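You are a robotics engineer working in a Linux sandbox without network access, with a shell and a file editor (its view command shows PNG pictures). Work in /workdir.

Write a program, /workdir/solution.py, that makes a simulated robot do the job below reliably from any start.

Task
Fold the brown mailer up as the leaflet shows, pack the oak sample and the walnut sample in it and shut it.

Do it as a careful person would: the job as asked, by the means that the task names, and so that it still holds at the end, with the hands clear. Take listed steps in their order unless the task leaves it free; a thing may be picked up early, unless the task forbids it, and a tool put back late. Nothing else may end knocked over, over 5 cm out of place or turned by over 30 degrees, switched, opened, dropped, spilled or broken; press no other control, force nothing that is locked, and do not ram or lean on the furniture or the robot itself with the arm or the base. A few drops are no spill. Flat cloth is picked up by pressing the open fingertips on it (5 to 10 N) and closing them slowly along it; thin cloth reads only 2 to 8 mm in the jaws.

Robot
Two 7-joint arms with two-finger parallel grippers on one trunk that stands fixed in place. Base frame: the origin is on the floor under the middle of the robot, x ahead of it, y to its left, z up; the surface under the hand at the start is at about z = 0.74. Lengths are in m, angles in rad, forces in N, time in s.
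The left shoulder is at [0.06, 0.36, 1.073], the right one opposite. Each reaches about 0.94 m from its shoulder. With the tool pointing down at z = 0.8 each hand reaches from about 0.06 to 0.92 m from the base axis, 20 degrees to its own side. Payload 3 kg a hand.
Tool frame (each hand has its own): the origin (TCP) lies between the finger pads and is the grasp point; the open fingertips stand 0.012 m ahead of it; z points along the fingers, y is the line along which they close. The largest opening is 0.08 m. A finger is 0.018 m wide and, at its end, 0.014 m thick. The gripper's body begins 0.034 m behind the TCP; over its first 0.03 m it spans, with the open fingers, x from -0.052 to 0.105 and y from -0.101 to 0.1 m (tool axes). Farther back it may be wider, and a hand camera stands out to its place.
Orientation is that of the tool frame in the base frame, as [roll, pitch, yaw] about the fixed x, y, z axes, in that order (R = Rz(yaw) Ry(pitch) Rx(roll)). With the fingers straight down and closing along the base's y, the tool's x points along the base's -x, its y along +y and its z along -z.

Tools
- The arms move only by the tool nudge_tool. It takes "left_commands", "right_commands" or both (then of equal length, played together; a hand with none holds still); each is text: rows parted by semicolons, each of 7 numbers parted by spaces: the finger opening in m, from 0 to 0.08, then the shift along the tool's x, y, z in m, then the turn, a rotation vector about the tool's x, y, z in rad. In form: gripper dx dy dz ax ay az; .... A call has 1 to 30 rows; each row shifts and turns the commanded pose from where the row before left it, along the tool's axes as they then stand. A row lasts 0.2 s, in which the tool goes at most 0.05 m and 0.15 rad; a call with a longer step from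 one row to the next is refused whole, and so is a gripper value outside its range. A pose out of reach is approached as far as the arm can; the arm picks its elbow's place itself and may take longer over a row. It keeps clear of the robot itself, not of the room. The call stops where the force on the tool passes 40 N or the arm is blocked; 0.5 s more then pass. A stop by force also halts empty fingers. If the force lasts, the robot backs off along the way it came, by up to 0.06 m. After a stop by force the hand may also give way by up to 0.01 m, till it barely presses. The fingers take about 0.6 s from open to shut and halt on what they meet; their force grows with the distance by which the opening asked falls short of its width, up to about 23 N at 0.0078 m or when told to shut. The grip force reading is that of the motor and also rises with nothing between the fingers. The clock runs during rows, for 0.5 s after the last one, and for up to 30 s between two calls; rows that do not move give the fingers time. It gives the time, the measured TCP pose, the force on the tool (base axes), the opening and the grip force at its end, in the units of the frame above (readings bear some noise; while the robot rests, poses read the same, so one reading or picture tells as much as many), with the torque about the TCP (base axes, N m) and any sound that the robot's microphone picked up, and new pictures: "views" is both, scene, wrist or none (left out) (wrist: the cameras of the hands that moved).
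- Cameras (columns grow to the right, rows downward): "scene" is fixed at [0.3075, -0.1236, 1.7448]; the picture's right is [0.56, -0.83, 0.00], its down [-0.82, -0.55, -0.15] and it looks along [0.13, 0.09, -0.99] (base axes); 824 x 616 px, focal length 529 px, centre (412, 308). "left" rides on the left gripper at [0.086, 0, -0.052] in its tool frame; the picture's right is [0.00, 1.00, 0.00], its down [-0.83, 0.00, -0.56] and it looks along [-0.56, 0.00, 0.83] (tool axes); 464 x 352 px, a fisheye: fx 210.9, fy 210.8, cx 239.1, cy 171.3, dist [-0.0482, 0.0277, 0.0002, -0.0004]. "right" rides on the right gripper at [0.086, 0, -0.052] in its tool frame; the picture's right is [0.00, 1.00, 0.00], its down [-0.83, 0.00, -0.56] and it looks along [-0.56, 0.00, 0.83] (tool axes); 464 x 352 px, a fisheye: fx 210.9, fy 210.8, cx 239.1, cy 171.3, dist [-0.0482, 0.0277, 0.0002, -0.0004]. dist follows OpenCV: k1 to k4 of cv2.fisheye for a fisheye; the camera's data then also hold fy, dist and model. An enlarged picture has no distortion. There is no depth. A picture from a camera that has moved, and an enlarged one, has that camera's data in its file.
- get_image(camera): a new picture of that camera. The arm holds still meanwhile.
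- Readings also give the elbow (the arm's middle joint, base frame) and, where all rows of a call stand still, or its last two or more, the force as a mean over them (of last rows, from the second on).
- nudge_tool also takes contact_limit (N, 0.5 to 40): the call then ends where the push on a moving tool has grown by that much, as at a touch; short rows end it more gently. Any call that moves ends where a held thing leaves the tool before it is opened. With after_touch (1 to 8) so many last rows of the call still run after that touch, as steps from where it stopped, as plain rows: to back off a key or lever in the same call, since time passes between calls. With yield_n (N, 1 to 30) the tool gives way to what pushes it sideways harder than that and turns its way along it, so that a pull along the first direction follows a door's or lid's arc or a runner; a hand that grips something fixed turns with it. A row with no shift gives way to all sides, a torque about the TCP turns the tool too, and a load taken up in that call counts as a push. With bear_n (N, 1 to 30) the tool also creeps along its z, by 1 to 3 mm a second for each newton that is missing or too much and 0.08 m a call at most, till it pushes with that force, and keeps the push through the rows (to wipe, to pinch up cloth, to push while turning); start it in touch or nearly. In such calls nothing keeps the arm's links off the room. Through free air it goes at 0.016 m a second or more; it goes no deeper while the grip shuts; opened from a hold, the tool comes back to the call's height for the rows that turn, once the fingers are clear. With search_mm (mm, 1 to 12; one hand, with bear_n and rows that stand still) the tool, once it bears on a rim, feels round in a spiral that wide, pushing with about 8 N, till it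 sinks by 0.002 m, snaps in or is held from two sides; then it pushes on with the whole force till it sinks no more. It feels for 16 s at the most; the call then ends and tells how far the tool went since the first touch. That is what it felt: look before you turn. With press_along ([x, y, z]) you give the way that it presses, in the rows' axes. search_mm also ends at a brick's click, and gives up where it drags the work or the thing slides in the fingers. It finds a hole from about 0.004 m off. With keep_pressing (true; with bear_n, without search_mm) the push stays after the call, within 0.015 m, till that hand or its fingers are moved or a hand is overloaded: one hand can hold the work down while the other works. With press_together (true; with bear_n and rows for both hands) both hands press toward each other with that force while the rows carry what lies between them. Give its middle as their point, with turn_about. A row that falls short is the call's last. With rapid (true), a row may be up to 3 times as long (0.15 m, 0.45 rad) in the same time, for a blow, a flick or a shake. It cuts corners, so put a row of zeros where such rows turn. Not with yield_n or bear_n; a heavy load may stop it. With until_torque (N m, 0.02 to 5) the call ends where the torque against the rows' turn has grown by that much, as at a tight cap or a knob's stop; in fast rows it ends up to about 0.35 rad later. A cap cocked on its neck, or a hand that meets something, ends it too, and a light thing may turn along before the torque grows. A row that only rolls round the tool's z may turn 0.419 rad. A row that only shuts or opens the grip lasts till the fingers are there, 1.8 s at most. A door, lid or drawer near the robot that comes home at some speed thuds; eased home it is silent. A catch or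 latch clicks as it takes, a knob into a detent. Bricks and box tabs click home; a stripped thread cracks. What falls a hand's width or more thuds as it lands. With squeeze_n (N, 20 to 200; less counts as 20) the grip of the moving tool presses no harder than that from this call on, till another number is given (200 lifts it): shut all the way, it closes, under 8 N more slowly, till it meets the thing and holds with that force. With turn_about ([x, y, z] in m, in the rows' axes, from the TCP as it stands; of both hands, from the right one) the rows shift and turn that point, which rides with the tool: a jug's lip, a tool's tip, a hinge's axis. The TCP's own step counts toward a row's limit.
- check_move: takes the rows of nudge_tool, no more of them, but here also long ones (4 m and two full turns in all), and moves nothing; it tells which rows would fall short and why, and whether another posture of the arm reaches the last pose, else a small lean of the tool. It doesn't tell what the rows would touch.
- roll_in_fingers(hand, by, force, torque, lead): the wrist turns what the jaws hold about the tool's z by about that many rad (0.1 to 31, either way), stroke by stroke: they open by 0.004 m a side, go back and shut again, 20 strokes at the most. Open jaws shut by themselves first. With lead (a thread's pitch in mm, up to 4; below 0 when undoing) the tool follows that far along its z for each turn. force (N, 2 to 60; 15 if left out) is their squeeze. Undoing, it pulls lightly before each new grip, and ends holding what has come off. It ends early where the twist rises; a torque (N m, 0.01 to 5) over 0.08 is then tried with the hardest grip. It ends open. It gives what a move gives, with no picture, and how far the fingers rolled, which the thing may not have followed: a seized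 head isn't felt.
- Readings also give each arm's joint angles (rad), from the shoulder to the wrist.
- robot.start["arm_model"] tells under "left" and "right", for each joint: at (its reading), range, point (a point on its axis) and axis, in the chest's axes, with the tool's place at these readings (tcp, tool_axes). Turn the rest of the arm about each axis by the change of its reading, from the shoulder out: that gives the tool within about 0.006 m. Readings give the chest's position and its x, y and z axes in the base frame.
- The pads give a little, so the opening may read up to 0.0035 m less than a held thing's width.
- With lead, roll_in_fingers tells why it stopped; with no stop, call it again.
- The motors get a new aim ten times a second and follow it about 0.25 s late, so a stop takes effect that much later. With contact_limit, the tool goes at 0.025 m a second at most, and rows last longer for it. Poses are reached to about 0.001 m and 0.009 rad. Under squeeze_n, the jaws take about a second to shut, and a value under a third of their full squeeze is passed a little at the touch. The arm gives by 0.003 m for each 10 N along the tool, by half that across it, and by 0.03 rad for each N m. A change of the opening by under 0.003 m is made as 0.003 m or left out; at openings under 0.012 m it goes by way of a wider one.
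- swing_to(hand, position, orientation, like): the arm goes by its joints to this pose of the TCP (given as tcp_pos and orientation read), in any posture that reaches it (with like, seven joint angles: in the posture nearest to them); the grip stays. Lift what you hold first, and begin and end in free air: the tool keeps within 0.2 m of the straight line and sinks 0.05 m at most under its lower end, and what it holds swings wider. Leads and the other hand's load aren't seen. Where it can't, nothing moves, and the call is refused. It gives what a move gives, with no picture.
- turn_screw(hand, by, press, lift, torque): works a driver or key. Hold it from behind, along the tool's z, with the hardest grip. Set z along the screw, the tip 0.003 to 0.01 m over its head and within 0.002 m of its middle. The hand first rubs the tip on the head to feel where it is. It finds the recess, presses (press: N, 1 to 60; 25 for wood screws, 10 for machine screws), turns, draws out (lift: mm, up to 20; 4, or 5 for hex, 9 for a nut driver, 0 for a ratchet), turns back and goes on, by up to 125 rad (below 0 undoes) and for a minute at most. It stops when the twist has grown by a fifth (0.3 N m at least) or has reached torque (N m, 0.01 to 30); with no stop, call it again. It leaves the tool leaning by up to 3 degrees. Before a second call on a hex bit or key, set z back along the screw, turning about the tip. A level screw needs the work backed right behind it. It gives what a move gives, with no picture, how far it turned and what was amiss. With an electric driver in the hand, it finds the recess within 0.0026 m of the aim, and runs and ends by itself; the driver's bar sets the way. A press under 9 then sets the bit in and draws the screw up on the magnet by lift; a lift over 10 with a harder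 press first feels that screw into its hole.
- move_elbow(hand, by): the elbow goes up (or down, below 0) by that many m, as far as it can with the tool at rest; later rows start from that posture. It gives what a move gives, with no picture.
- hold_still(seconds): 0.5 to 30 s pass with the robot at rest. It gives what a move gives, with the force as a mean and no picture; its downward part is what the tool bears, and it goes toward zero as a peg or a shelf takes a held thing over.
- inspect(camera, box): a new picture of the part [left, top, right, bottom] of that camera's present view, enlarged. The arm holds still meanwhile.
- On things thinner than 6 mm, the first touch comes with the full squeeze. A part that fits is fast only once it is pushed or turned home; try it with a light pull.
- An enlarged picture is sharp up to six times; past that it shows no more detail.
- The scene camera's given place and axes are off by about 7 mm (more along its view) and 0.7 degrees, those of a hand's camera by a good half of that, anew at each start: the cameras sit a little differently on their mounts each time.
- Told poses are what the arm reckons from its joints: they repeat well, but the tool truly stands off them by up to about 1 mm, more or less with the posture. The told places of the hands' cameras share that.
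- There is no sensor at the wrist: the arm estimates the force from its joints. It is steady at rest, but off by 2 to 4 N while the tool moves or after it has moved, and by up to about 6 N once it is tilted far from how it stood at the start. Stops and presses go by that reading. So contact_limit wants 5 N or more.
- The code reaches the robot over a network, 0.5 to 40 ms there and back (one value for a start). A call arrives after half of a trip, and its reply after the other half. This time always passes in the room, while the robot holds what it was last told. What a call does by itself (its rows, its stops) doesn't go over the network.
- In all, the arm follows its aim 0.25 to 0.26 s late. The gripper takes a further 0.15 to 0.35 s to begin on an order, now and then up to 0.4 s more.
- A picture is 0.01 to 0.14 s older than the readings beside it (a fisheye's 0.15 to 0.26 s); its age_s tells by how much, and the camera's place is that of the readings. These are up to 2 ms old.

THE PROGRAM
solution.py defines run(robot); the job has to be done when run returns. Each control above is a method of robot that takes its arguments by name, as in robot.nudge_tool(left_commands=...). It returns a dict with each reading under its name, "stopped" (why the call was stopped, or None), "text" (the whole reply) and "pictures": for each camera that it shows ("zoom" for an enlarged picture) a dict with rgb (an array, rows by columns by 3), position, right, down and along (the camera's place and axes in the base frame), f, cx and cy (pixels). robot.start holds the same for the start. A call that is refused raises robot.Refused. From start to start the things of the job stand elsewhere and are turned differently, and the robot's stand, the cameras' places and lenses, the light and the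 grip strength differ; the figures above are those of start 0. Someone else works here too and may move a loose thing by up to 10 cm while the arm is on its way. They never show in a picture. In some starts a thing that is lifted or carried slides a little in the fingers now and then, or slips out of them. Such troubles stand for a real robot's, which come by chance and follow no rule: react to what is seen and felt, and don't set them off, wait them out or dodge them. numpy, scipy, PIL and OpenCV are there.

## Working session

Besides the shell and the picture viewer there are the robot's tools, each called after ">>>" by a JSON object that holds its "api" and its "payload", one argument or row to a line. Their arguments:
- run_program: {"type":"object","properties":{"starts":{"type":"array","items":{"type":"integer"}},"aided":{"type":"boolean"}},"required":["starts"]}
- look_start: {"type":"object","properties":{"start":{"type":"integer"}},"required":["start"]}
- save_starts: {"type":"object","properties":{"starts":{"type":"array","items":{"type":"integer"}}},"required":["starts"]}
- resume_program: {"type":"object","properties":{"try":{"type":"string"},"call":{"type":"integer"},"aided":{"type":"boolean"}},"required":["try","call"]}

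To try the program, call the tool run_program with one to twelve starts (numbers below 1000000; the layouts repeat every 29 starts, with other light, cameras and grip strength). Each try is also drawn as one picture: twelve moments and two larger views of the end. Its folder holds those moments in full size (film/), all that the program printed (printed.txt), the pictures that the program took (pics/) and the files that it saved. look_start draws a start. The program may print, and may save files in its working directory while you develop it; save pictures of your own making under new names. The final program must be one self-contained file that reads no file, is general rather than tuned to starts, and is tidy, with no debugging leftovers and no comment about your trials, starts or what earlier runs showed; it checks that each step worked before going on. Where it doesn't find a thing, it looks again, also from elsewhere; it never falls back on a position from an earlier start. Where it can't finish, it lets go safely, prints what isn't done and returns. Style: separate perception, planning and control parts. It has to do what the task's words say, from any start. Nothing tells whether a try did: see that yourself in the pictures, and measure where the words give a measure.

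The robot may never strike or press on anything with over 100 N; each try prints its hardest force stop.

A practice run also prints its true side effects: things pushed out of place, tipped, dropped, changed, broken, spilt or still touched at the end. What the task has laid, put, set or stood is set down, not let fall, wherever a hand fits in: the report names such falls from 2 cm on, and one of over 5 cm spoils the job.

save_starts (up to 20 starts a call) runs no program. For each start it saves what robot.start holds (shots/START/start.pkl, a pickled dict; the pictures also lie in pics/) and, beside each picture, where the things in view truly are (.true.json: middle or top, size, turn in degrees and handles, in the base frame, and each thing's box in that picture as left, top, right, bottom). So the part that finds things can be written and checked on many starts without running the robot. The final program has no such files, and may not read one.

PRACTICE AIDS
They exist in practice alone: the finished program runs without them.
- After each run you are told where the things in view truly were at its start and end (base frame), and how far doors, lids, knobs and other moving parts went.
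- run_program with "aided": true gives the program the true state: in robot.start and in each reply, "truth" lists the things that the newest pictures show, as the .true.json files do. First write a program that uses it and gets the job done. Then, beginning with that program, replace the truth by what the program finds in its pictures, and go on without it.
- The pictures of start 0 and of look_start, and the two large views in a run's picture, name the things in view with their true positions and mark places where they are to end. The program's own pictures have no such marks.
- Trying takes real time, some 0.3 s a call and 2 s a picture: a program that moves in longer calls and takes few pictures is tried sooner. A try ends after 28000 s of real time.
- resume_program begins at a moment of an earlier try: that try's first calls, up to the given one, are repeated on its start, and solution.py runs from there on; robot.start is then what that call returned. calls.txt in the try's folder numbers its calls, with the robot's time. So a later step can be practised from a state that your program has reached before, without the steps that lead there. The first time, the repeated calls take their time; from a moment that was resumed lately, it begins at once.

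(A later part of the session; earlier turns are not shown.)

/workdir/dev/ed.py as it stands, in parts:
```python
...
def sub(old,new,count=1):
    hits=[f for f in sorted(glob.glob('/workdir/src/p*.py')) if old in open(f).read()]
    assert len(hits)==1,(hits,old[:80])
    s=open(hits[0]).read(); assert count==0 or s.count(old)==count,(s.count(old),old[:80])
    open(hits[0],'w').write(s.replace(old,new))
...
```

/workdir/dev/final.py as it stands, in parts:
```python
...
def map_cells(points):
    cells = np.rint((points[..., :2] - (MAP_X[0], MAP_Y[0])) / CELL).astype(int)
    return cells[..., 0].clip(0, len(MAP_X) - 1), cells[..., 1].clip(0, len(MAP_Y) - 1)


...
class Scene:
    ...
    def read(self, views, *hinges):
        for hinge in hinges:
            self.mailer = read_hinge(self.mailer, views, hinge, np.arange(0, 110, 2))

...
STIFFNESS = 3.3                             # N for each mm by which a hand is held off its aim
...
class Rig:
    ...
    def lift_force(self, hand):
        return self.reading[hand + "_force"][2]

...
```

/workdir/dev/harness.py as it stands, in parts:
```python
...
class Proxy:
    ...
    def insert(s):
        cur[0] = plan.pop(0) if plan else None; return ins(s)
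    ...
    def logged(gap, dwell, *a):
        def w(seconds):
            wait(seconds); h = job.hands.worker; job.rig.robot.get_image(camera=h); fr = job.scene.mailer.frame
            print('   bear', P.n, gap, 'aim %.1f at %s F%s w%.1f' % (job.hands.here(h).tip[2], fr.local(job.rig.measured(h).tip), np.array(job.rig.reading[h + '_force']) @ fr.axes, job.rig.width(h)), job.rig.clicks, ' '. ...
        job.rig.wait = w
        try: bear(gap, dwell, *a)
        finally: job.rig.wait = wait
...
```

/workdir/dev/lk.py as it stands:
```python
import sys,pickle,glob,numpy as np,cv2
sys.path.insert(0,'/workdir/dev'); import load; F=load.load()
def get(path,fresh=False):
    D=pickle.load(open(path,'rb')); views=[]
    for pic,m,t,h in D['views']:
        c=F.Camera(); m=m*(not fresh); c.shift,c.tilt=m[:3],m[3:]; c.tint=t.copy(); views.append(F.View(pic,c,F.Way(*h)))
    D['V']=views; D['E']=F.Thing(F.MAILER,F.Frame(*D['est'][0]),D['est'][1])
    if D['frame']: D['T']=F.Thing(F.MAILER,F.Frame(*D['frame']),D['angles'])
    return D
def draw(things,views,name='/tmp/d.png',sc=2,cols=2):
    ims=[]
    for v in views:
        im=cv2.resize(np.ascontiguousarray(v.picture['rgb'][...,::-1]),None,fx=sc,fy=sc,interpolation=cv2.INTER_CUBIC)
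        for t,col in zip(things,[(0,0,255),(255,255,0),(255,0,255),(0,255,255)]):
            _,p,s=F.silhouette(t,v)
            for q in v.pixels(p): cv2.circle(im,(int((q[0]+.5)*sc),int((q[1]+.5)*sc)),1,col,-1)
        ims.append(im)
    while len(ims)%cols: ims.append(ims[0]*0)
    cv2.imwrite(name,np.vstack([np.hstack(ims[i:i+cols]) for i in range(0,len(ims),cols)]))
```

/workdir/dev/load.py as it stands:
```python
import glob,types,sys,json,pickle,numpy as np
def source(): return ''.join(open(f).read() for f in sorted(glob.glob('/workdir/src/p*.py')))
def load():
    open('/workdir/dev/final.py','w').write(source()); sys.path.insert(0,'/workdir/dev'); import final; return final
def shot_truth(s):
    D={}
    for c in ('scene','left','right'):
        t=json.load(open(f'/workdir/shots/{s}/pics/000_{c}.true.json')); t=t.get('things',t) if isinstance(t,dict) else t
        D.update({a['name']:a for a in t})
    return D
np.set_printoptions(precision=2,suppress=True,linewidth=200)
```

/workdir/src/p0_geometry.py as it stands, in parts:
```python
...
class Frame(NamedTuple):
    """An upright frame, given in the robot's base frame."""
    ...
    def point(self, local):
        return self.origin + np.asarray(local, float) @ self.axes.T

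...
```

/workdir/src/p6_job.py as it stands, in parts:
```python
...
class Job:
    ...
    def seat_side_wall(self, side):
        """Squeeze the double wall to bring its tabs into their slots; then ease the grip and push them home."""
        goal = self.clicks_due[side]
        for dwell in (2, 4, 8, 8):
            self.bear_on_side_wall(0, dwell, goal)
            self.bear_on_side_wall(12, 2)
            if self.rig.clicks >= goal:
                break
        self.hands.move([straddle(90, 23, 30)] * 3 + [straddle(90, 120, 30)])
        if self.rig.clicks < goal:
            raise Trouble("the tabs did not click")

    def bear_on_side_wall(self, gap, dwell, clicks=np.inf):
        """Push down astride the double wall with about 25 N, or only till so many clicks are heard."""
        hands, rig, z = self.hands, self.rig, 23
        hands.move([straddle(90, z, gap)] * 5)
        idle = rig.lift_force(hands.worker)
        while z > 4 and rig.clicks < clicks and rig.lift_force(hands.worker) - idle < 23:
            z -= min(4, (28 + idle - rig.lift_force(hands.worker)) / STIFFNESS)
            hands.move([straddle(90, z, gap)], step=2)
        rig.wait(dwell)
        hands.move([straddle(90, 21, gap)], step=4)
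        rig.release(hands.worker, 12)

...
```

```bash
cd /workdir && cat src/p3_paths.py; python3 dev/moved.py '103_*'; cat dev/moved.py; ls runs/103_start128 runs/103_start128/film
```

```text
# ======================================================================================
# Planning: the hands' poses for each fold, in the mailer's frame, for a worker on the right
# ======================================================================================

MID = CARD / 2
LID_HINGE = vec(0, 57.5, 62.5)
LID, TUCK = 109.6, 53.9                     # their lengths


def ramp(x, xs, ys):
    return float(np.interp(x, xs, ys))


def leaning(angle, toward, camera):
    """The axes of a hand that leans toward one azimuth, with its camera on the side of another."""
    upright = np.c_[heading(camera), heading(camera - 90), -Z]
    return rotation(heading(toward + 90), angle) @ upright


def by_corner(point, axes, x=0, y=0, gap=0):
    """The pose that puts the spot (x, y) of the fingertips' end on the point."""
    return Way(point - axes[:, 0] * x - axes[:, 1] * y, axes, gap)


def by_back(point, axes, direction, gap=0):
    """The end of the finger's back that looks along the direction is on the point."""
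    return by_corner(point, axes, 0, (FINGER_Y + gap / 2) * np.sign(axes[:, 1] @ direction), gap)


def by_lead(point, axes, direction, gap=0):
    """The fingertip corner that stands out farthest along the direction is on the point."""
    x, y, _ = np.sign(direction @ axes)
    return by_corner(point, axes, FINGER_X * x, (FINGER_Y + gap / 2) * y, gap)


def standing(u, v, axes, gap):
    """The fingertips stand on the flat card."""
    return Way(vec(u, v, by_lead(CARD * Z, axes, -Z, gap).tip[2]), axes, gap)


def chain(hinge, outward, lengths, angles):
    """The end of a row of panels, the last one's direction and the normal of its inner face."""
    slopes = np.cumsum(angles)
    end = hinge + sum(length * (outward * cos(slope) + Z * sin(slope)) for length, slope in zip(lengths, slopes))
    return end, outward * cos(slopes[-1]) + Z * sin(slopes[-1]), Z * cos(slopes[-1]) - outward * sin(slopes[-1])


def past_edge(axes, along, turned):
    """The way in which a fingertip overlaps an edge: along the finger at first, then down the panel's face."""
    share = ramp(turned, (0, 15), (0, 1))
    return (1 - share) * axes[:, 2] - share * along


def lip(hinge, outward, length, angle, preload, lean):
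    """A finger's back presses on a free edge and lifts it by friction."""
    end, along, normal = chain(hinge, outward, [length], [angle])
    axes = leaning(lean, -90 * outward[1], 0)
    return by_back(end + MID * normal - preload * along + CARD * axes[:, 2], axes, -outward)


def side_hold(u, v=0, gap=70):
    """The open fingers pin a flat panel on the left."""
    return standing(-u, v, leaning(20, 180, 180), gap)


def wall_grip(u, z, angle, lean, gap):
    """The jaws stand round the front wall."""
    along = vec(0, -cos(angle), sin(angle))
    return Way(vec(u, -56.5, MID) + (z - MID) * along, rotation(X, 90 - angle) @ leaning(lean, 0, 0), gap)


def nook_pose(corner, camera, clearance):
    """The shut fingertips stand just over the bench, in an inner corner of the flat blank's outline."""
    outward = vec(*np.sign(corner), 0)
    return by_lead(vec(*corner, .7) + clearance * outward, leaning(0, 0, camera), -outward)


def lookout(x, y):
    """A pose in the base frame from which the hand's camera sees the bench."""
    return Way(vec(x, y, 1080), leaning(20, 0, 180), 80)


LOOKOUTS = [(lookout(450, 300), lookout(450, -130)), (lookout(400, 420), lookout(400, -330)),
            (lookout(600, 220), lookout(600, -200))]
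CALIBRATION_POSES = [Way(vec(190, -40, 300), leaning(0, 0, -90), 80), Way(vec(190, 0, 190), leaning(15, 180, -30), 80),
                     Way(vec(150, 50, 100), leaning(0, 0, 30), 80)]
BASE_HOLD = standing(-25, 15, leaning(42, 90, -90), 0)
FRONT_HINGE = vec(42, -56.5, MID)


def front_lip(angle, preload):
    return lip(FRONT_HINGE, -Y, 60.3, angle, preload, 10)


def front_push(angle, preload=5, overlap=0):
    """The finger gets under the front wall's edge and pushes it over."""
    axes = leaning(ramp(angle, (50, 100, 130, 145), (0, 33, 33, 26)), -90, 0)
    end, along, normal = chain(FRONT_HINGE, -Y, [60.3], [angle])
    on_edge = end - preload * along + overlap * axes[:, 2]
    on_face = FRONT_HINGE + ramp(angle, (75, 130), (50, 48)) * along
    share = ramp(angle, (62, 75), (0, 1))
    return by_back((1 - share) * on_edge + share * on_face - MID * normal, axes, Y)


def tuck_lip(angle, preload):
    return lip(vec(25, 227.1, MID), Y, TUCK, angle, preload, 14)


def back_chain(u, angles, length=61 + LID + TUCK):
    """A point on the back wall, lid and tuck flap, so far along them."""
    lengths = np.clip(length - vec(0, 61, 61 + LID), 0, (61, LID, TUCK))
    return chain(vec(u, 56.5, MID), Y, lengths, angles)


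def back_hook(angle, preload, overlap=11, gap=36):
    """The outer finger's pad lifts the tuck flap's edge, and the lid and back wall with it."""
    axes = leaning(10, 90, 0)
    lid, tuck = ramp(angle, (0, 12, 25), (0, 13, 20)), ramp(angle, (0, 5, 15), (17, 26, 29))
    end, _, normal = back_chain(0, (angle, lid, tuck))
    return by_corner(end - MID * normal - preload * Y + overlap * axes[:, 2], axes, 0, -gap / 2, gap)


def back_pinch(angle, gap=0):
    """The jaws hold the tuck flap while the back wall stands at this angle."""
    lid, slope = ramp(angle, (24, 70), (20, 14)), ramp(angle, (24, 60, 110), (80, 90, 104))
    end, along, _ = back_chain(0, (angle, lid, slope - angle - lid))
    return Way(end - 15 * along, leaning(90 - slope, 90, 0), gap)


def back_push(angle, preload=0):
    """The fingertips push from behind, ever nearer to the back wall's crease."""
    angles = angle, ramp(angle, (50, 110, 140, 160), (10, 14, 8, 0)), ramp(angle, (50, 110, 140), (3, 10, 0))
    lean = ramp(angle, (70, 140, 165), (28, 25, 12))
    if angle <= 90:
        end, along, normal = back_chain(15, angles)
        end = end - preload * Y + 20 * past_edge(leaning(lean, 90, -90), along, sum(angles) + lean - 85)
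    else:
        end, _, normal = back_chain(15, angles, ramp(angle, (90, 130, 160), (204.5, 94.5, 56.5)))
    axes = rotation(Y, 12) @ leaning(lean, 90, -90)
    return by_corner(end - MID * normal, axes, FINGER_X, ramp(angle, (100, 130), (0, -FINGER_Y * np.sign(axes[2, 1]))))


def back_ear(angle):
    """One open finger turns the back ear in, while the hand turns with it."""
    gap, turn = 72, min(angle, 90)
    axes = rotation(Z, -turn) @ leaning(ramp(angle, (15, 60, 100, 146), (28, 16, 16, 21)), 0, 0)
    crease = vec(89.8, ramp(angle, (0, 90, 110, 146), (62, 58.5, 59, 62.5)), ramp(angle, (90, 146), (31, 36)))
    touch = crease + ramp(angle, (90, 150), (32, 42)) * heading(-angle) + MID * heading(90 - angle)
    return Way(touch + FINGER_X * heading(-turn) - gap / 2 * heading(90 - turn), axes, gap)


def front_ear(angle):
    axes = rotation(X, ramp(angle, (0, 90, 140), (8, 0, -6))) @ leaning(17, 0, -90)
    radius, x = (ramp(angle, (0, 90), (42, 40)), -1) if angle <= 90 else (ramp(angle, (90, 146), (22, 32)), 1)
    touch = vec(89.8, -58.3, 29) + radius * heading(angle) + MID * heading(angle - 90)
    return by_corner(touch, axes, FINGER_X * x, FINGER_Y)


def lid_nudge(v):
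    """The fingers stand behind the upright tuck flap."""
    return Way(vec(40, v, 205), leaning(0, 0, -90), 0)


def side_push(outer, roll, preload, overlap, lean, gap=0, v=-2):
    """A finger's back bears on the side wall's end; roll is the sum of the two creases over the outer wall."""
    end, along, normal = chain(vec(93.3, v, MID), X, (61, 6.8, 57.7), (outer, .6 * roll, .4 * roll))
    axes = leaning(lean, 180, -90)
    touch = end + ramp(outer + roll, (20, 60), (MID, -MID)) * normal - preload * along
    return by_back(touch + overlap * past_edge(axes, along, outer + roll - lean - 75), axes, -X, gap)


def side_lip(roll, preload):
    return side_push(roll / 10, roll, preload, ramp(roll, (30, 50), (CARD, 6)), 12)


def side_lift(outer):
    return side_push(outer, ramp(outer, (0, 15, 70, 91), (22, 31, 34, 40)), 0, ramp(outer, (45, 70, 91), (12, 22, 19)),
                     ramp(outer, (0, 15, 35, 65, 85), (-15, -28, -28, -10, 0)),
                     ramp(outer, (40, 86), (0, 60)), ramp(outer, (30, 80), (-2, -9)))


def side_roll(roll):
    return side_push(91, roll, 0, ramp(roll, (40, 90), (18, 6)), 0, 60, -9)


def straddle(u, z, gap):
    """One finger is outside the side wall, the other within the box."""
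    return Way(vec(u, -9, z), leaning(0, 0, -90), gap)


def lid_axes(angle):
    """The direction of the lid or tuck flap, by its angle from the upright, and its outer normal."""
    return vec(0, -sin(angle), cos(angle)), vec(0, cos(angle), sin(angle))


def wing_push(angle, clearance=0):
    """The front finger folds the wing while the rear one stays behind the lid."""
    along, normal = lid_axes(7)
    radius = ramp(angle, (110, 150), (41, 37))
    out = radius * cos(angle) + MID * sin(angle) + FINGER_X * sin(20)
    pad = radius * sin(angle) - MID * cos(angle) - ramp(angle, (72, 98), (FINGER_Y, 0)) - clearance
    gap = max(pad + 2.5, 0)
    tip = LID_HINGE + 58 * along + (82 + out) * X + (gap / 2 - pad) * normal
    return Way(tip, rotation(X, 7) @ leaning(70, 0, 180), gap)


BACK_STOP = by_lead(vec(-68, 58, 48), leaning(44, 150, 140), -Y, 80)


def on_tuck(lid, tuck, distance):
    """A point of the tuck flap's outer face, so far from its crease."""
    along, normal = lid_axes(lid + tuck)
    return LID_HINGE - 15 * X + LID * lid_axes(lid)[0] + distance * along + MID * normal


def tuck_press(lid, tuck):
    """The shut fingertips bear on the tuck flap's free edge, later on its face."""
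    tip = on_tuck(lid, tuck, TUCK) if lid + tuck < 90 else on_tuck(lid, tuck, TUCK - FINGER_Y) - FINGER_Y * Y
    return Way(tip, leaning(0, 0, 0), 0)


def tuck_fork(lid, tuck, lean, gap):
    """The front fingertip rests on the tuck flap, the rear one stands behind the lid."""
    edge = FINGER_Y if lid + tuck - lean < 90 else 0
    return by_corner(on_tuck(lid, tuck, 30 + edge), leaning(lean, -90, 0), 0, gap / 2 + edge, gap)


def lid_press(lid, gap=66):
    """The rear fingertip rests on the lid."""
    return by_corner(on_tuck(lid, 0, -30), leaning(32, -90, 0), 0, -gap / 2, gap)


GRIP_OFFSET, GRIP_HEIGHT = 24, 6            # a sample is held so far from its middle and its underside
CARRY_HEIGHT = 46


def stretch(points):
    """How far the right arm has to reach out."""
    return np.linalg.norm(points[..., :2] - SHOULDERS[1], axis=-1)


def sample_grip(place, like=None, offset=GRIP_OFFSET):
    """The jaws stand round a sample, toward its nearer end or the same as before. All is in the base frame."""
    usual = np.degrees(np.arctan2(like.axes[1, 0], like.axes[0, 0])) if like else 210
    azimuth = wrap(place.yaw - usual, 180) + usual
    lean = ramp(stretch(place.origin), (NEAR_REACH - 60, NEAR_REACH - 10, FAR_REACH, FAR_REACH + 35), (-8, 4, 4, 18))
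    return Way(place.origin + offset * heading(azimuth) + GRIP_HEIGHT * Z, leaning(lean, azimuth, azimuth), 68)


def sample_carry(u, v, z, gap=0):
    return Way(vec(u, v, z), leaning(4, -90, -90), gap)
103_start128 | mailer leaflet n137 [6. 0. 0.] | chain leaflet n485 [ 4. -3.  0.]
103_start143 | mailer leaflet n465 [1. 0. 0.]
import pickle,glob,sys,numpy as np
for d in sorted(sum([glob.glob('/workdir/runs/'+a) for a in sys.argv[1:]],[])):
    last={}; out=[]
    for f in sorted(glob.glob(d+'/state_*.pkl')):
        S=pickle.load(open(f,'rb'))
        for k,q in S['truth'].items():
            if 'brown mailer' in k or 'sample' in k or 'centre' not in q: continue
            c=np.array(q['centre'])*1e3
            if k in last and .5<np.abs(c-last[k]).max()<25: out.append('%s n%d %s'%(k,S['n'],(c-last[k]).round()))
            last[k]=c
    if out: print(d[14:],*out[:6],sep=' | ')
runs/103_start128:
calls.txt
film
film.png
look_006.pkl
look_014.pkl
look_021.pkl
look_025.pkl
look_029.pkl
look_035.pkl
look_040.pkl
look_045.pkl
look_049.pkl
look_052.pkl
look_055.pkl
look_067.pkl
look_072.pkl
look_078.pkl
look_088.pkl
look_094.pkl
look_105.pkl
look_111.pkl
look_121.pkl
look_127.pkl
look_137.pkl
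look_143.pkl
look_159.pkl
look_164.pkl
look_170.pkl
look_185.pkl
look_191.pkl
look_202.pkl
look_208.pkl
look_228.pkl
look_234.pkl
look_243.pkl
look_249.pkl
look_262.pkl
look_268.pkl
look_281.pkl
look_287.pkl
look_302.pkl
look_362.pkl
look_368.pkl
look_379.pkl
look_405.pkl
look_410.pkl
look_415.pkl
look_420.pkl
look_423.pkl
look_426.pkl
look_434.pkl
look_436.pkl
look_445.pkl
look_450.pkl
look_455.pkl
look_460.pkl
look_463.pkl
look_466.pkl
look_474.pkl
look_476.pkl
look_485.pkl
look_491.pkl
look_505.pkl
look_511.pkl
look_525.pkl
look_531.pkl
look_548.pkl
pics
printed.txt
solution.py
state_014.pkl
state_029.pkl
state_045.pkl
state_072.pkl
state_137.pkl
state_185.pkl
state_202.pkl
state_228.pkl
state_262.pkl
state_281.pkl
state_362.pkl
state_405.pkl
state_445.pkl
state_485.pkl
state_505.pkl
state_525.pkl
state_548.pkl

runs/103_start128/film:
00_0s.png
01_43s.png
02_80s.png
03_120s.png
04_173s.png
05_245s.png
06_309s.png
07_429s.png
08_594s.png
09_733s.png
10_858s.png
11_966s.png
```

```bash
cd /workdir && cat dev/harness.py; cat dev/build.py; grep -v "sample \|follow" runs/103_start133/printed.txt | cut -c1-260
```

```text
# ---------------------------------------------------------------- development harness
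import pickle, time, sys, os
np.set_printoptions(precision=1, suppress=True, linewidth=200)
OPT = dict(oracle=False, until=None, resume=None, dump=True, hook=None)
#OPTIONS
T0 = time.time()
class Proxy:
    def __init__(s, robot):
        s.r = robot; s.start = robot.start; s.Refused = robot.Refused; s.n = 0; s.truth = {}; s.t = 0; s.note(robot.start)
    def note(s, r):
        t = r.get('truth') or []
        if isinstance(t, dict): t = t.get('things', t)
        for a in t: s.truth[a['name']] = dict(a, n=s.n)
        s.t = r.get('time', s.t)
    def __getattr__(s, k):
        f = getattr(s.r, k)
        def g(**kw):
            if k == 'nudge_tool' and OPT.get('split') and OPT['split'][0] <= s.n <= OPT['split'][1] and 'contact_limit' not in kw and not kw.get('_'):
                rows = {a: b.split(';') for a, b in kw.items() if a.endswith('commands')}; m = OPT['split'][2]; txt = ''
                for i in range(0, len(list(rows.values())[0]), m):
                    r = g(**{**kw, **{a: ';'.join(b[i:i + m]) for a, b in rows.items()}, '_': 1, 'views': OPT.get('views', 'wrist')}); txt += r['text'] + '\n'
                    fr = s.job.scene.mailer.frame
                    print('    ', s.n, *['%s %s F%s' % (h[0], fr.local(hand_pose(r, h).tip), np.array(r[h + '_force']) @ fr.axes) for h in HANDS], ' '.join('%s=%.0f' % (short(q), a) for q, a in sorted(s.angles(0).items()) if abs(a) > 1))
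                    if r['stopped']: break
                return dict(r, text=txt)
            kw.pop('_', 0)
            r = f(**kw); s.n += 1; s.note(r)
            if r.get('stopped') and 'as much as' not in r['stopped'] and 'left the tool' not in r['stopped'] or 'out of reach' in r['text']:
                fr = s.job.scene.mailer.frame
                print('   stop', s.n, (r['stopped'] or '')[:90], *['%s %s F%s q%s' % (h[0], fr.local(hand_pose(r, h).tip), np.array(r[h + '_force']) @ fr.axes, np.array(r[h + '_joint angles'])) for h in HANDS])
            elif r.get('stopped') and 'left the tool' in r['stopped'] and s.job.way_back: print('   lost', s.n, r['stopped'][:90])
            odd = [l for l in r['text'].split('\n') if not l.startswith(('time', 'left_', 'right_', 'chest', 'left joints', 'right joints', 'truth', 'stops so', 'stopped'))]
            if odd and k != 'get_image' and not r.get('stopped'): print('   note', s.n, ' | '.join(odd)[:200])
            return r
        return g
    def angles(s, age=99999):
        return {k[13:].replace('lid wing', 'wing'): a['now'] for k, a in s.truth.items() if 'now' in a and 'mailer' in k and s.n - a['n'] <= age}
    def frame(s):
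        m = s.truth.get('brown mailer')
        if not m: return None
        a = [(0, 0)]; b = [m['centre'][:2]]
        for k, p in MAILER.panels.items():
            t = s.truth.get('brown mailer ' + k.replace(' wing', ' lid wing'))
            if t and s.n - t['n'] < 3 and p.pivot and (p.parent == 'base' or t['pivot'][2] < .7425):
                v = {'ear': 87.8 * np.sign(p.outline[0][1]), 'ing': 170.8}.get(k[-3:], p.pivot[1]); a.append((p.pivot[0], v)); b.append(t['pivot'][:2])
        a = np.array(a, float); b = np.array(b) * 1e3; yaw = m['yaw']
        if len(a) > 2:
            A = a - a.mean(0); B = b - b.mean(0); yaw = np.degrees(np.arctan2((A[:, 0] * B[:, 1] - A[:, 1] * B[:, 0]).sum(), (A * B).sum()))
        return Frame(vec(*(b.mean(0) - rotation(Z, yaw)[:2, :2] @ a.mean(0)), 740.3), yaw)
def short(k): return k if k == 'lid' else ''.join(w[0] for w in k.split())
def pack(views): return [({k: v for k, v in w.picture.items() if k != 'truth'}, np.r_[w.camera.shift, w.camera.tilt], w.camera.tint.copy(), tuple(w.hand)) for w in views]
def drop_hook(job, P, plan):
    """plan: list of (u, z) thresholds or None, one for each insertion"""
    mv, ins, cur = job.rig.move, job.insert, [None]
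    def insert(s):
        cur[0] = plan.pop(0) if plan else None; return ins(s)
    def move(paths, step=40, carrying=False, **k):
        if cur[0] and carrying and job.way_back:
            rows = job.rig.rows(paths, 5)['right']; loc = [job.scene.mailer.frame.local(w.tip) for w in rows]
            hit = [i for i, p in enumerate(loc) if p[0] < cur[0][0] and abs(p[1]) < 60 and cur[0][1] < p[2] < cur[0][2]]
            if hit:
                cur[0] = None; mv({'right': rows[:hit[0] + 1:4] + [rows[hit[0]]]}, step, True); job.rig.release('right', 58); mv({'right': [job.rig.aim['right'].up(10)]})
                print('   DROP at', loc[hit[0]]); raise Trouble('dropped')
        return mv(paths, step, carrying, **k)
    job.rig.move, job.insert = move, insert
def fault_hook(job, P, share, seed=None):
    """abort the first attempt of some steps at a random move"""
    rng = np.random.default_rng(seed or int(abs(P.start['left_tcp_pos'][0] * 1e5 + P.start['left_tcp_pos'][1] * 1e7)))
    mv, att, left = job.rig.move, job.attempt, [None]
    counts = dict([('make', 9), ('lay', 6), ('fold the front', 12), ('raise', 10), ('fold the back', 16), ('fold the right e', 9), ('fold the left e', 9), ('roll', 24), ('pack', 13), ('fold', 12), ('shut', 10)])
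    def attempt(title, step):
        n = next((c for k, c in counts.items() if title.startswith(k)), 0)
        left[0] = int(rng.integers(1, n + 1)) if n and rng.random() < share and any(title.startswith(k) for k in OPT.get('only', [''])) else None
        return att(title, step)
    def move(paths, step=40, *a, **k):
        if left[0] is not None:
            left[0] -= 1
            if left[0] <= 0 and 'contact_limit' not in k:
                left[0] = None; rows = job.rig.rows(paths, step); n = len(next(iter(rows.values()))); m = int(rng.integers(1, n + 1))
                mv({h: w[:m] for h, w in rows.items()}, 45, *a, **k)
                for h in HANDS: job.rig.settle(h)
                import traceback; fr = [f for f in traceback.extract_stack() if f.name not in ('move', 'press', 'carry', 'set_gap', 'release')][-1]
                print('   FAULT', P.n, fr.name, (fr.line or str(fr.lineno))[:70], 'row %d/%d' % (m, n)); raise Trouble('injected')
        return mv(paths, step, *a, **k)
    job.rig.move, job.attempt = move, attempt
def seat_log(job, P):
    bear, wait = job.bear_on_side_wall, job.rig.wait
    def logged(gap, dwell, *a):
        def w(seconds):
            wait(seconds); h = job.hands.worker; job.rig.robot.get_image(camera=h); fr = job.scene.mailer.frame
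            print('   bear', P.n, gap, 'aim %.1f at %s F%s w%.1f' % (job.hands.here(h).tip[2], fr.local(job.rig.measured(h).tip), np.array(job.rig.reading[h + '_force']) @ fr.axes, job.rig.width(h)), job.rig.clicks, ' '.join('%s=%.0f' % (short(k), v) for k, v in P.angles(1).items() if h in k and 'wall' in k or k in ('front wall', 'back wall')))
        job.rig.wait = w
        try: bear(gap, dwell, *a)
        finally: job.rig.wait = wait
    job.bear_on_side_wall = logged
def run(robot):
    P = Proxy(robot)
    if OPT['resume']:
        S = pickle.load(open(OPT['resume'], 'rb')); P.start = {**S['start'], **robot.start}; P.n = S['n']; P.truth = S['truth']
    job = P.job = Job(P); sc = job.scene; cur = ['']; skip = 0
    if OPT['resume']:
        skip = S['index']; sc.mailer = Thing(MAILER, Frame(*S['frame']), S['angles']); sc.samples = [Thing(SAMPLE, Frame(*f)) for f in S['samples']]
        for h in HANDS: m, sc.cameras[h].tint = OPT.get('cams', S['cams'])[h]; sc.cameras[h].shift, sc.cameras[h].tilt = np.array(m[:3]), np.array(m[3:]); job.rig.aim[h] = Way(*S['aim'][h])
        job.bench = Bench.__new__(Bench); job.bench.__dict__.update(S['bench']); job.__dict__.update(S['job'])
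    look = sc.look
    def logged_look(hands=HANDS):
        v = look(hands); f = P.frame()
        if OPT['dump']: pickle.dump(dict(views=pack(v), truth=dict(P.truth), n=P.n, frame=f and tuple(f), angles=P.angles(), fresh=P.angles(2), step=cur[0], est=(tuple(sc.mailer.frame), sc.mailer.angles)), open('look_%03d.pkl' % P.n, 'wb'))
        if OPT['oracle']: sc.expect({k: a for k, a in P.angles(2).items() if k in MAILER.panels})
        return v
    sc.look = logged_look
    def err():
        f = P.frame()
        return '' if f is None else 'err %s %.1f' % (f.local(sc.mailer.frame.origin), wrap(sc.mailer.frame.yaw - f.yaw))
    fm = sc.follow_mailer
    def logged_follow(views, *a, **k):
        ok = fm(views, *a, **k); sp = support(sc.mailer, views); f = P.frame()
        if OPT.get('verbose', 1) or not ok or sp < .72 or (f and f.distance(sc.mailer.frame) > 2.5): print('   follow', P.n, ok, 'sup %.2f' % sp, err())
        return ok
    sc.follow_mailer = logged_follow
    global follow
    fo = follow
    def logged_f(thing, views, *a, **k):
        r = fo(thing, views, *a, **k)
        if thing.shape is SAMPLE:
            t = r or fit(thing, views); best = min([(np.linalg.norm(t.frame.origin[:2] - np.array(q['centre'][:2]) * 1e3), k, q) for k, q in P.truth.items() if 'sample' in k] or [(0, '', dict(centre=[0, 0], yaw=0))], key=lambda z: z[0])
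            if OPT.get('verbose', 1) or not r or best[0] > 4: print('   sample', P.n, bool(r), 'sup %.2f' % support(t, views), best[1][:3], t.frame.origin[:2] - np.array(best[2]['centre'][:2]) * 1e3, '%.1f' % wrap(t.frame.yaw - best[2]['yaw'], 90))
        elif not r: print('   (fit sup %.2f)' % support(fit(thing, views), views))
        return r
    follow = logged_f
    rd = sc.read
    def logged_read(views, *hinges):
        for hinge in hinges:
            rd(views, hinge); got = sc.mailer.angle(hinge); true = P.angles().get(hinge)
            if OPT.get('verbose', 1) or true is None or abs(got - true) > 7: print('   read', P.n, hinge, '%.0f' % got, 'true', true, '' if hinge in P.angles(2) else '(old)')
            if OPT['oracle'] and hinge in P.angles(2): sc.expect({hinge: true})
    sc.read = logged_read
    steps = list(job.steps()); job.steps = lambda: steps[skip:]; att = job.attempt; index = [skip]
    def logged_attempt(title, *a):
        cur[0] = title; ok = att(title, *a); index[0] += 1
        print('%s n%d t%.0f real%.0f %s at %s %s |' % (title, P.n, P.t, time.time() - T0, ok, place_of(sc.mailer.frame), err()), ' '.join('%s=%.0f' % (short(k), a) for k, a in sorted(P.angles().items()) if abs(a) > 1))
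        if title.startswith(('pack', 'shut')) and P.frame(): print('   samples', *['%s %s %.0f' % (k[:3], sc.mailer.frame.local(np.array(q['centre']) * 1e3), wrap(q['yaw'] - sc.mailer.frame.yaw - 90, 180)) for k, q in P.truth.items() if 'sample' in k])
        if title.startswith('choose'): print('   places', job.flat_place, job.box_place, [place_of(s.frame) for s in sc.samples])
        if title.startswith('calib'): print('   mounts', *[np.r_[c.shift, c.tilt] * (1, 1, 1, 1e3, 1e3, 1e3) for c in sc.cameras.values()], 'z', sc.height)
        sys.stdout.flush()
        if ok: pickle.dump(dict(start={k: P.start[k] for k in ('arm_model', 'chest axes', 'chest position')}, n=P.n, truth=P.truth, index=index[0], frame=tuple(sc.mailer.frame), angles=sc.mailer.angles,
            samples=[tuple(s.frame) for s in sc.samples], cams={h: (np.r_[c.shift, c.tilt], c.tint) for h, c in sc.cameras.items()}, aim={h: tuple(w) for h, w in job.rig.aim.items()}, bench=job.bench.__dict__ if job.bench else {},
            job={k: v for k, v in job.__dict__.items() if isinstance(v, (int, float, bool, np.ndarray, list, set, dict))}), open('state_%03d.pkl' % P.n, 'wb'))
        if OPT['until'] and title.startswith(OPT['until']): raise SystemExit
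        return ok
    job.attempt = logged_attempt
    if OPT['hook']: OPT['hook'](job, P)
    if OPT.get('seat'): seat_log(job, P)
    if OPT.get('drops'): drop_hook(job, P, OPT['drops'])
    if OPT.get('faults'): fault_hook(job, P, OPT['faults'], OPT.get('seed'))
    try: job.run()
    except SystemExit: pass
import sys; sys.path.insert(0,'/workdir/dev'); import load
# build.py final | build.py "python statements that set OPT"
a=sys.argv[1] if len(sys.argv)>1 else ''
s=load.source()
if a!='final': s+=open('/workdir/dev/harness.py').read().replace('#OPTIONS',a)
compile(s,'solution.py','exec'); open('/workdir/solution.py','w').write(s); print(len(s.splitlines()),'lines')
   (fit sup 0.00)
find the blank n14 t19 real32 True at [435.8  91.1 335.4] err [-2.6 -4.7 -0.6] 0.1 | 
calibrate the cameras n29 t33 real56 True at [439.7  94.2 335.2] err [-0.3 -0.3 -0.6] -0.1 | 
   mounts [-5.5  2.5  1.8  0.1  1.4  5.2] [ -1.3   0.6  -4.1  -6.5 -11.9  -5. ] z 739.6998150947779
choose where to work n45 t53 real89 True at [439.4  94.1 335.2] err [-0.6 -0.5 -0.6] -0.2 | 
   places [360. 100. -88.] [510.  70. -88.] [array([ 318.7, -216.5,  144.4]), array([ 461.1, -227.9,   96.3])]
make room on the bench n67 t81 real138 True at [439.4  94.3 335.2] err [-0.6 -0.4 -0.6] -0.1 | 
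   stop 75 stopped in row 4 (left hand): the force on the tool passed its limit at 40 N (the readings l [-156.4   76.2    0.8] F[-0.1  0.   0.8] q[-1.2 -0.8  2.1  2.8  1.7  0.7 -1.1] r [152.4 -76.3   1.2] F[-1.5  1.7  0.4] q[ 0.4  0.7  0.1  2.  -0.2  0.4 -2. ]
lay the blank in place n85 t115 real198 True at [361.1  99.5 274.1] err [ 0.5  0.2 -0.6] -0.1 | 
fold the front wall n106 t160 real306 True at [364.1  98.  275.3] err [ 1.3 -0.5 -0.6] 0.0 | fw=82
raise the tuck flap's edge n123 t188 real365 True at [366.4  99.2 275.8] err [-0.8  0.5 -0.6] -0.2 | fw=82 tf=16
fold the back wall n148 t253 real558 True at [366.8  98.4 275.6] err [-0.1 -0.1 -0.6] -0.0 | bw=85 fw=81 lid=13 tf=2
fold the right ears n182 t326 real737 True at [511.2  70.1 272.2] err [ 0.1  0.4 -0.6] -0.0 | bw=77 fw=81 lid=12 rbe=83 rfe=85 tf=2
fold the left ears n202 t374 real871 True at [511.2  71.4 272.2] err [-0.4  0.2 -0.6] -0.0 | bw=75 fw=81 lbe=83 lfe=85 lid=11 rbe=83 rfe=85 tf=2
   bear 233 0 aim 11.8 at [88.9 -9.7 24.2] F[ 4.8 -5.3 25.4] w9.3 0 bw=85 row=90 rwt=79 fw=89 riw=101
   note 234 heard: click, click
   bear 242 12 aim 7.5 at [87.8 -8.1 17.9] F[ 0.3 -4.6 22.6] w12.5 2 bw=88 row=90 rwt=89 fw=89 riw=91
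roll the right wall in n251 t459 real1229 True at [513.3  70.4 273.5] err [ 1.4 -0.7 -0.6] -0.3 | bw=88 fw=89 lbe=83 lfe=85 lid=9 rbe=90 rfe=90 riw=91 row=90 rwt=89
   note 276 heard: click, click
   bear 278 0 aim 12.5 at [-90.7  -8.9  23.1] F[-4.9 -7.4 29.2] w9.3 4 fw=89 low=90 lwt=80 liw=100
   bear 287 12 aim 8.9 at [-89.   -8.8  17.3] F[-3.4 -5.5 26.7] w13.3 4 fw=89 low=90 lwt=90 liw=90
roll the left wall in n296 t535 real1530 True at [519.4  76.  270.5] err [ 0.  -0.3 -0.6] 0.2 | bw=88 fw=89 lbe=90 lfe=90 liw=89 low=90 lwt=90 lid=9 rbe=90 rfe=90 riw=91 row=90 rwt=89
   samples oak [ 289.7 -202.4    8.3] -36 wal [-28.3   6.7  11.3] -1
   samples oak [30.6  5.3 11.3] -1 wal [-28.4   6.9  11.3] -1
fold the right wing n408 t688 real1900 True at [519.8  74.7 270. ] err [ 1.  -0.9 -0.6] -0.3 | bw=90 fw=90 lbe=90 lfe=90 liw=89 low=90 lwt=90 lid=9 rbe=90 rfe=90 riw=91 row=90 rwt=89 rw=90
fold the left wing n428 t735 real2065 True at [523.2  75.4 269.8] err [-0.1  0.9 -0.6] 0.1 | bw=89 fw=89 lbe=90 lfe=90 liw=89 low=90 lwt=90 lw=88 lid=9 rbe=90 rfe=90 riw=91 row=90 rwt=89 rw=90
shut the lid n450 t789 real2214 True at [519.8  75.4 270.5] err [ 0.6 -0.2 -0.6] -0.1 | bw=91 fw=89 lbe=90 lfe=90 liw=89 low=90 lwt=90 lw=89 lid=91 rbe=90 rfe=90 riw=91 row=90 rwt=89 rw=90 tf=88
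   samples oak [31.4  4.9 11.3] -0 wal [-29.6   6.4  11.3] -0
The samples are packed and the mailer is shut.
```

View /workdir/runs/103_start128/film.png

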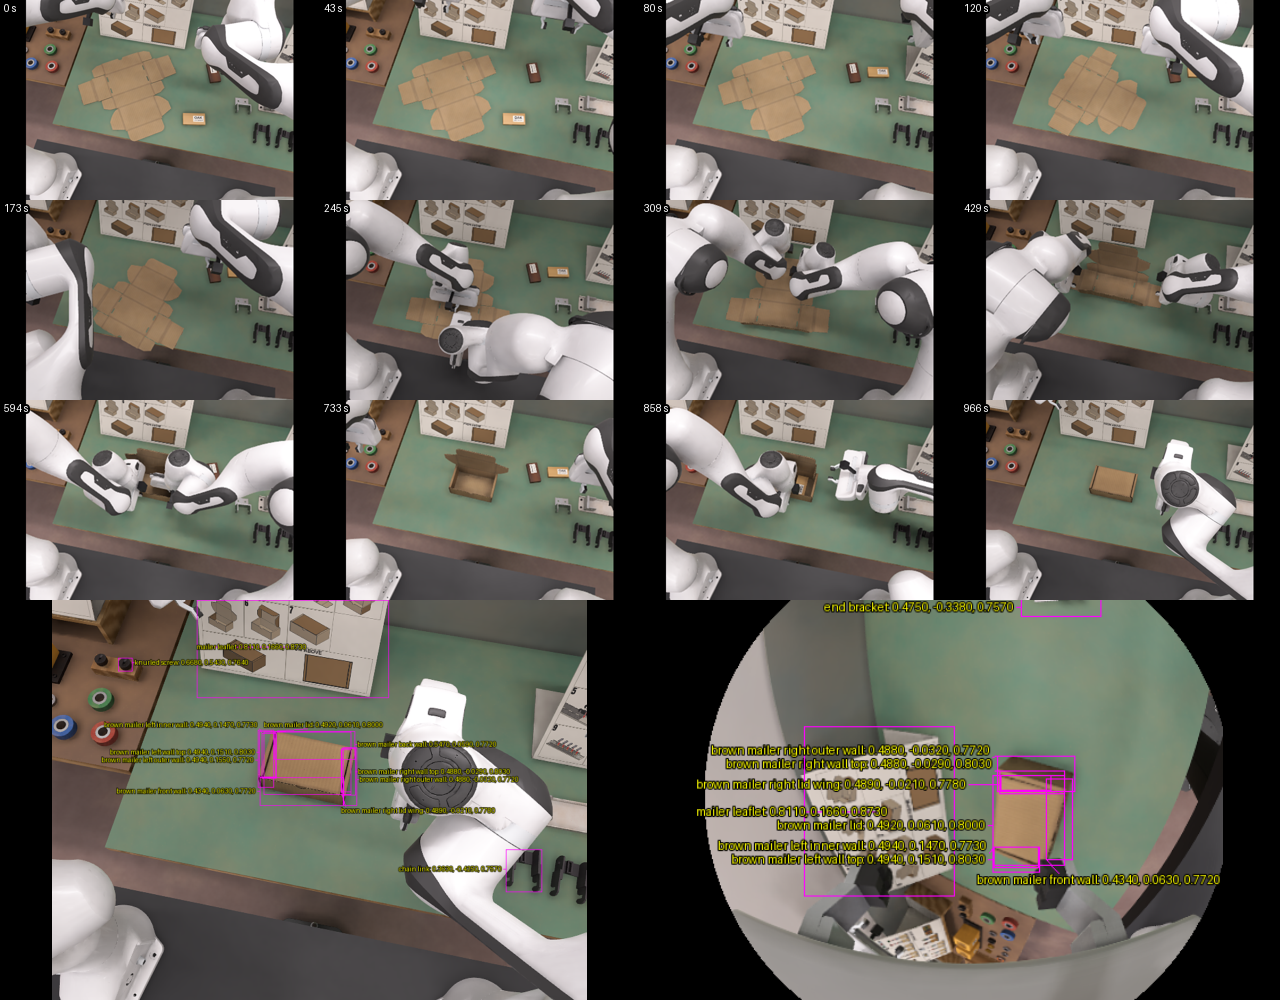

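```bash
cd /workdir && sed -n 70,155p runs/103_start128/calls.txt | cut -c1-150; cat dev/strokes.py
```

```text
70 89.5 s hold_still
71 89.5 s get_image
72 89.6 s get_image
73 94.2 s swing_to
74 96.0 s swing_to
75 97.8 s nudge_tool
76 98.8 s hold_still
77 98.9 s get_image
78 98.9 s get_image
79 100.8 s nudge_tool
80 105.5 s nudge_tool
81 106.4 s nudge_tool
82 107.5 s nudge_tool
83 111.9 s nudge_tool
84 113.8 s swing_to
85 119.4 s swing_to
86 120.5 s hold_still
87 120.5 s get_image
88 120.5 s get_image
89 124.2 s swing_to
90 126.1 s swing_to
91 127.8 s nudge_tool
92 128.8 s hold_still
93 128.9 s get_image
94 128.9 s get_image
95 130.8 s nudge_tool
96 136.7 s nudge_tool
97 137.7 s nudge_tool
98 139.1 s nudge_tool
99 140.4 s nudge_tool
100 142.5 s nudge_tool
101 146.1 s swing_to
102 148.0 s swing_to
103 149.0 s hold_still
104 149.1 s get_image
105 149.1 s get_image
106 152.2 s swing_to
107 154.0 s swing_to
108 155.8 s nudge_tool
109 156.8 s hold_still
110 156.8 s get_image
111 156.9 s get_image
112 158.8 s nudge_tool
113 163.1 s nudge_tool
114 164.0 s nudge_tool
115 165.8 s nudge_tool
116 170.9 s nudge_tool
117 173.1 s swing_to
118 179.3 s swing_to
119 180.4 s hold_still
120 180.4 s get_image
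121 180.5 s get_image
122 183.8 s swing_to
123 185.9 s swing_to
124 187.8 s nudge_tool
125 188.9 s hold_still
126 188.9 s get_image
127 188.9 s get_image
128 190.8 s nudge_tool
129 193.6 s nudge_tool
130 194.5 s nudge_tool
131 195.4 s nudge_tool
132 198.3 s nudge_tool
133 200.7 s swing_to
134 203.2 s swing_to
135 204.3 s hold_still
136 204.3 s get_image
137 204.4 s get_image
138 207.0 s swing_to
139 208.2 s swing_to
140 210.5 s nudge_tool
141 211.6 s hold_still
142 211.6 s get_image
143 211.7 s get_image
144 214.1 s nudge_tool
145 215.9 s nudge_tool
146 217.2 s nudge_tool
147 218.8 s nudge_tool
148 220.7 s nudge_tool
149 223.7 s nudge_tool
150 226.8 s nudge_tool
151 231.9 s nudge_tool
152 234.3 s nudge_tool
153 241.8 s hold_still
154 244.6 s nudge_tool
155 245.3 s nudge_tool
"""plan the room making and the strokes from the pictures of earlier runs"""
from replay import *
np.set_printoptions(precision=0,suppress=True,linewidth=220)
for d in sorted(sum([glob.glob('/workdir/runs/'+a) for a in sys.argv[1:]],[])):
    R=Run(d.split('/')[-1]); ks=[k for k in sorted(R.B) if k>R.cal+12][:6]; V=[R.view(k) for k in ks]; sc=R.sc
    if not (sc.find_mailer(V[4:],[]) and sc.find_samples(V[4:],2) or sc.find_samples(V,2)): print(d,'??'); continue
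    m,sm=sc.mailer,list(sc.samples); b=F.Bench(V,[m,*sm]); flat,box=(F.choose_place(b,sm,s) for s in (F.FLAT_SITE,F.BOX_SITE)); p=F.place_of(m.frame); out=[d[-8:]]
    pickle.dump((b.__dict__,p,[tuple(s.frame) for s in sm]),open('/tmp/bench_%s.pkl'%d.split('/')[-1],'wb'))
    for k in range(3):
        route=F.choose_route(b,sm,p,flat); area=F.swept(F.BLANK,route)|F.swept(F.FLAT_SITE.low,[flat])|F.swept(F.BOX_SITE.low,np.linspace(flat,box,8))
        w=[s for s in sm if F.sample_room(s)[area].min()<12]
        if not w: break
        s=min(w,key=lambda s:s.frame.origin[1]); sp=F.choose_parking(b,s,[o for o in sm if o is not s],area); c=F.map_cells(sp)
        out.append('park%s w%.0f r%.0f i%.0f s%.0f'%(sp[:2],F.Bench.depth(~area)[c],b.room[c],b.inside[c],F.stretch(sp))); sm[sm.index(s)]=s.at(F.Frame(sp,s.frame.yaw))
    else: out.append('STILL IN THE WAY')
    st=[]
    for k in range(9):
        if np.linalg.norm((p-flat)[:2])<15 and abs(F.wrap((p-flat)[2]))<4: break
        c,cam,r=F.choose_stroke(b,F.choose_route(b,sm,p,flat)); p=r[-1]; st.append('%d/%.0f'%(len(r),b.room[F.map_cells(F.placed_at(c,r))].min()))
    out.append('strokes '+' '.join(st))
    for s in sorted(sm,key=lambda s:np.linalg.norm(s.frame.origin[:2]-box[:2])):
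        if not F.NEAR_REACH<F.stretch(s.frame.origin)<F.FAR_REACH:
            sp=F.choose_parking(b,s,[o for o in sm if o is not s],F.swept(F.BOX_SITE.low,[box])); out.append('repark %.0f>%.0f r%.0f'%(F.stretch(s.frame.origin),F.stretch(sp),b.room[F.map_cells(sp)]))
        sm.remove(s)
    print(*out,sep=' | ',flush=True)
```

```bash
cd /workdir/dev && cat > /tmp/a.py <<'EOF'
import sys; sys.path.insert(0,'/workdir/dev')
import load, pickle, numpy as np
from replay import *
np.set_printoptions(precision=0,suppress=True,linewidth=220)
d='/workdir/runs/103_start128/'
for n in (78,88,94,105,111,121,127,137):
    L=pickle.load(open(d+'look_%03d.pkl'%n,'rb'))
    t=L['truth']['mailer leaflet']
    print(n,L['est'][0],[ (v[3][0]) for v in L['views']], np.array(t['centre'])*1e3, t['n'], t.get('yaw'), t.get('size'))
L=pickle.load(open(d+'look_094.pkl','rb'))
fr=F.Frame(*L['est'][0]); print(fr.point(np.array([-59.5,269.6,1.9])), fr.point(np.array([13.1,-120.7,.7])))
for v in L['views']: print(v[3][1].round(2))
S=pickle.load(open(d+'state_072.pkl','rb')); room=S['bench']['room']
import cv2
print(room[F.map_cells(fr.point(np.array([-59.5,269.6,1.9])))])
L=pickle.load(open(d+'look_485.pkl','rb')); print(L['truth']['chain leaflet'])
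for n in (45,52,67,410,415,445,450,455,485,505,548):
    L=pickle.load(open(d+'look_%03d.pkl'%n,'rb')); t=L['truth'].get('chain leaflet'); print(n,t and (t['centre'],t['n'],t['yaw']), [ (v[3][0]) for v in L['views']])
EOF
python3 /tmp/a.py
```

```text
78 (array([504., 187., 740.]), np.float64(122.31607600669136)) [array([487., 372., 755.]), array([526.,   0., 756.])] [805. 166. 873.] 35 -90.0 [0.42, 0.193, 0.265]
88 (array([455., 192., 740.]), np.float64(164.1395253577629)) [array([ 450.,  300., 1080.]), array([ 450., -130., 1080.])] [805. 166. 873.] 83 -90.0 [0.42, 0.193, 0.265]
94 (array([458., 191., 740.]), np.float64(163.60441906001026)) [array([645., 220., 755.]), array([281., -12., 755.])] [805. 166. 873.] 94 -90.0 [0.42, 0.193, 0.265]
105 (array([459., 192., 740.]), np.float64(163.11195282140278)) [array([ 450.,  300., 1080.]), array([ 450., -130., 1080.])] [811. 166. 873.] 95 -90.0 [0.42, 0.193, 0.265]
111 (array([382., 162., 740.]), np.float64(216.7994126035201)) [array([470., 329., 755.]), array([302.,  -7., 755.])] [811. 166. 873.] 95 -90.0 [0.42, 0.193, 0.265]
121 (array([349., 122., 740.]), np.float64(254.33581203312644)) [array([ 450.,  300., 1080.]), array([ 450., -130., 1080.])] [811. 166. 873.] 95 -90.0 [0.42, 0.193, 0.265]
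127 (array([346., 121., 740.]), np.float64(252.47785054383453)) [array([479., 252., 755.]), array([213., -11., 755.])] [811. 166. 873.] 95 -90.0 [0.42, 0.193, 0.265]
137 (array([340., 100., 740.]), np.float64(272.0)) [array([ 450.,  300., 1080.]), array([ 450., -130., 1080.])] [811. 166. 873.] 95 -90.0 [0.42, 0.193, 0.265]
[439. -84. 742.] [480. 311. 741.]
[[ 0.  1.  0.]
 [ 1. -0. -0.]
 [-0.  0. -1.]]
[[-0. -1. -0.]
 [-1.  0.  0.]
 [ 0.  0. -1.]]
228.93799
{'name': 'chain leaflet', 'centre': [0.721, -0.648, 0.873], 'size': [0.42, 0.193, 0.265], 'yaw': -91.0, 'tilt': 0, 'foot_top_z': [0.74, 1.005], 'n': 470}
45 None [array([ 450.,  300., 1080.]), array([ 450., -130., 1080.])]
52 None [array([ 374., -137.,  792.])]
67 ([0.717, -0.645, 0.873], 62, -90.0) [array([ 450.,  300., 1080.]), array([ 450., -130., 1080.])]
410 ([0.717, -0.645, 0.873], 62, -90.0) [array([ 450.,  300., 1080.]), array([ 450., -130., 1080.])]
415 ([0.717, -0.645, 0.873], 62, -90.0) [array([ 400.,  420., 1080.]), array([ 400., -330., 1080.])]
445 ([0.717, -0.645, 0.873], 62, -90.0) [array([ 429.,  363., 1080.]), array([ 414., -124., 1060.])]
450 ([0.717, -0.645, 0.873], 62, -90.0) [array([ 449.,  300., 1080.]), array([ 450., -130., 1080.])]
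455 ([0.717, -0.645, 0.873], 62, -90.0) [array([ 400.,  421., 1080.]), array([ 400., -329., 1080.])]
485 ([0.721, -0.648, 0.873], 470, -91.0) [array([ 429.,  363., 1080.]), array([ 415., -124., 1060.])]
505 ([0.721, -0.648, 0.873], 470, -91.0) [array([ 374.,  255., 1055.]), array([ 520., -131., 1061.])]
548 ([0.721, -0.648, 0.873], 470, -91.0) [array([ 651.,  244., 1061.]), array([ 437., -126., 1059.])]
```

```bash
cd /workdir && cat dev/ed.py && python3 - <<'EOF'
import sys; sys.path.insert(0,'dev')
from ed import *
sub('p6_job.py','''        for dwell in (2, 4, 8, 8):
            self.bear_on_side_wall(0, dwell, goal)
            self.bear_on_side_wall(12, 2)
''','''        for force, dwell in ((23, 2), (26, 4), (29, 8), (31, 8), (31, 8)):
            self.bear_on_side_wall(0, force, dwell, goal)
            self.bear_on_side_wall(12, force, 2)
''')
sub('p6_job.py','''    def bear_on_side_wall(self, gap, dwell, clicks=np.inf):
        """Push down astride the double wall with about 25 N, or only till so many clicks are heard."""''','''    def bear_on_side_wall(self, gap, force, dwell, clicks=np.inf):
        """Push down astride the double wall with at least this force, or only till so many clicks are heard."""''')
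sub('p6_job.py','''rig.lift_force(hands.worker) - idle < 23:
            z -= min(4, (28 + idle - rig.lift_force(hands.worker)) / STIFFNESS)''','''rig.lift_force(hands.worker) - idle < force:
            z -= min(4, (force + 4 + idle - rig.lift_force(hands.worker)) / STIFFNESS)''')
s=open('dev/harness.py').read().replace("def logged(gap, dwell, *a):","def logged(gap, force, dwell, *a):").replace("try: bear(gap, dwell, *a)","try: bear(gap, force, dwell, *a)")
open('dev/harness.py','w').write(s)
EOF
grep -n "bear_on_side_wall" -A3 src/p6_job.py | head -40
python3 dev/build.py "OPT.update(verbose=0,seat=1,until='roll the left',resume='/workdir/runs/103_start128/state_281.pkl')"
```

```text
import glob
def sub(old,new,count=1):
    hits=[f for f in sorted(glob.glob('/workdir/src/p*.py')) if old in open(f).read()]
    assert len(hits)==1,(hits,old[:80])
    s=open(hits[0]).read(); assert count==0 or s.count(old)==count,(s.count(old),old[:80])
    open(hits[0],'w').write(s.replace(old,new))
def cut(first,upto,new=''):
    hits=[f for f in sorted(glob.glob('/workdir/src/p*.py')) if first in open(f).read()]
    assert len(hits)==1,(hits,first[:80])
    s=open(hits[0]).read(); assert s.count(first)==1; i=s.index(first); j=s.index(upto,i+len(first)) if upto else len(s)
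    open(hits[0],'w').write(s[:i]+new+s[j:])
378:            self.bear_on_side_wall(0, dwell, goal)
379:            self.bear_on_side_wall(12, 2)
380-            if self.rig.clicks >= goal:
381-                break
382-        self.hands.move([straddle(90, 23, 30)] * 3 + [straddle(90, 120, 30)])
--
386:    def bear_on_side_wall(self, gap, dwell, clicks=np.inf):
387-        """Push down astride the double wall with about 25 N, or only till so many clicks are heard."""
388-        hands, rig, z = self.hands, self.rig, 23
389-        hands.move([straddle(90, z, gap)] * 5)
2115 linesTraceback (most recent call last):
  File "<stdin>", line 3, in <module>
  File "/workdir/dev/ed.py", line 4, in sub
    assert len(hits)==1,(hits,old[:80])
           ^^^^^^^^^^^^
AssertionError: ([], 'p6_job.py')
```

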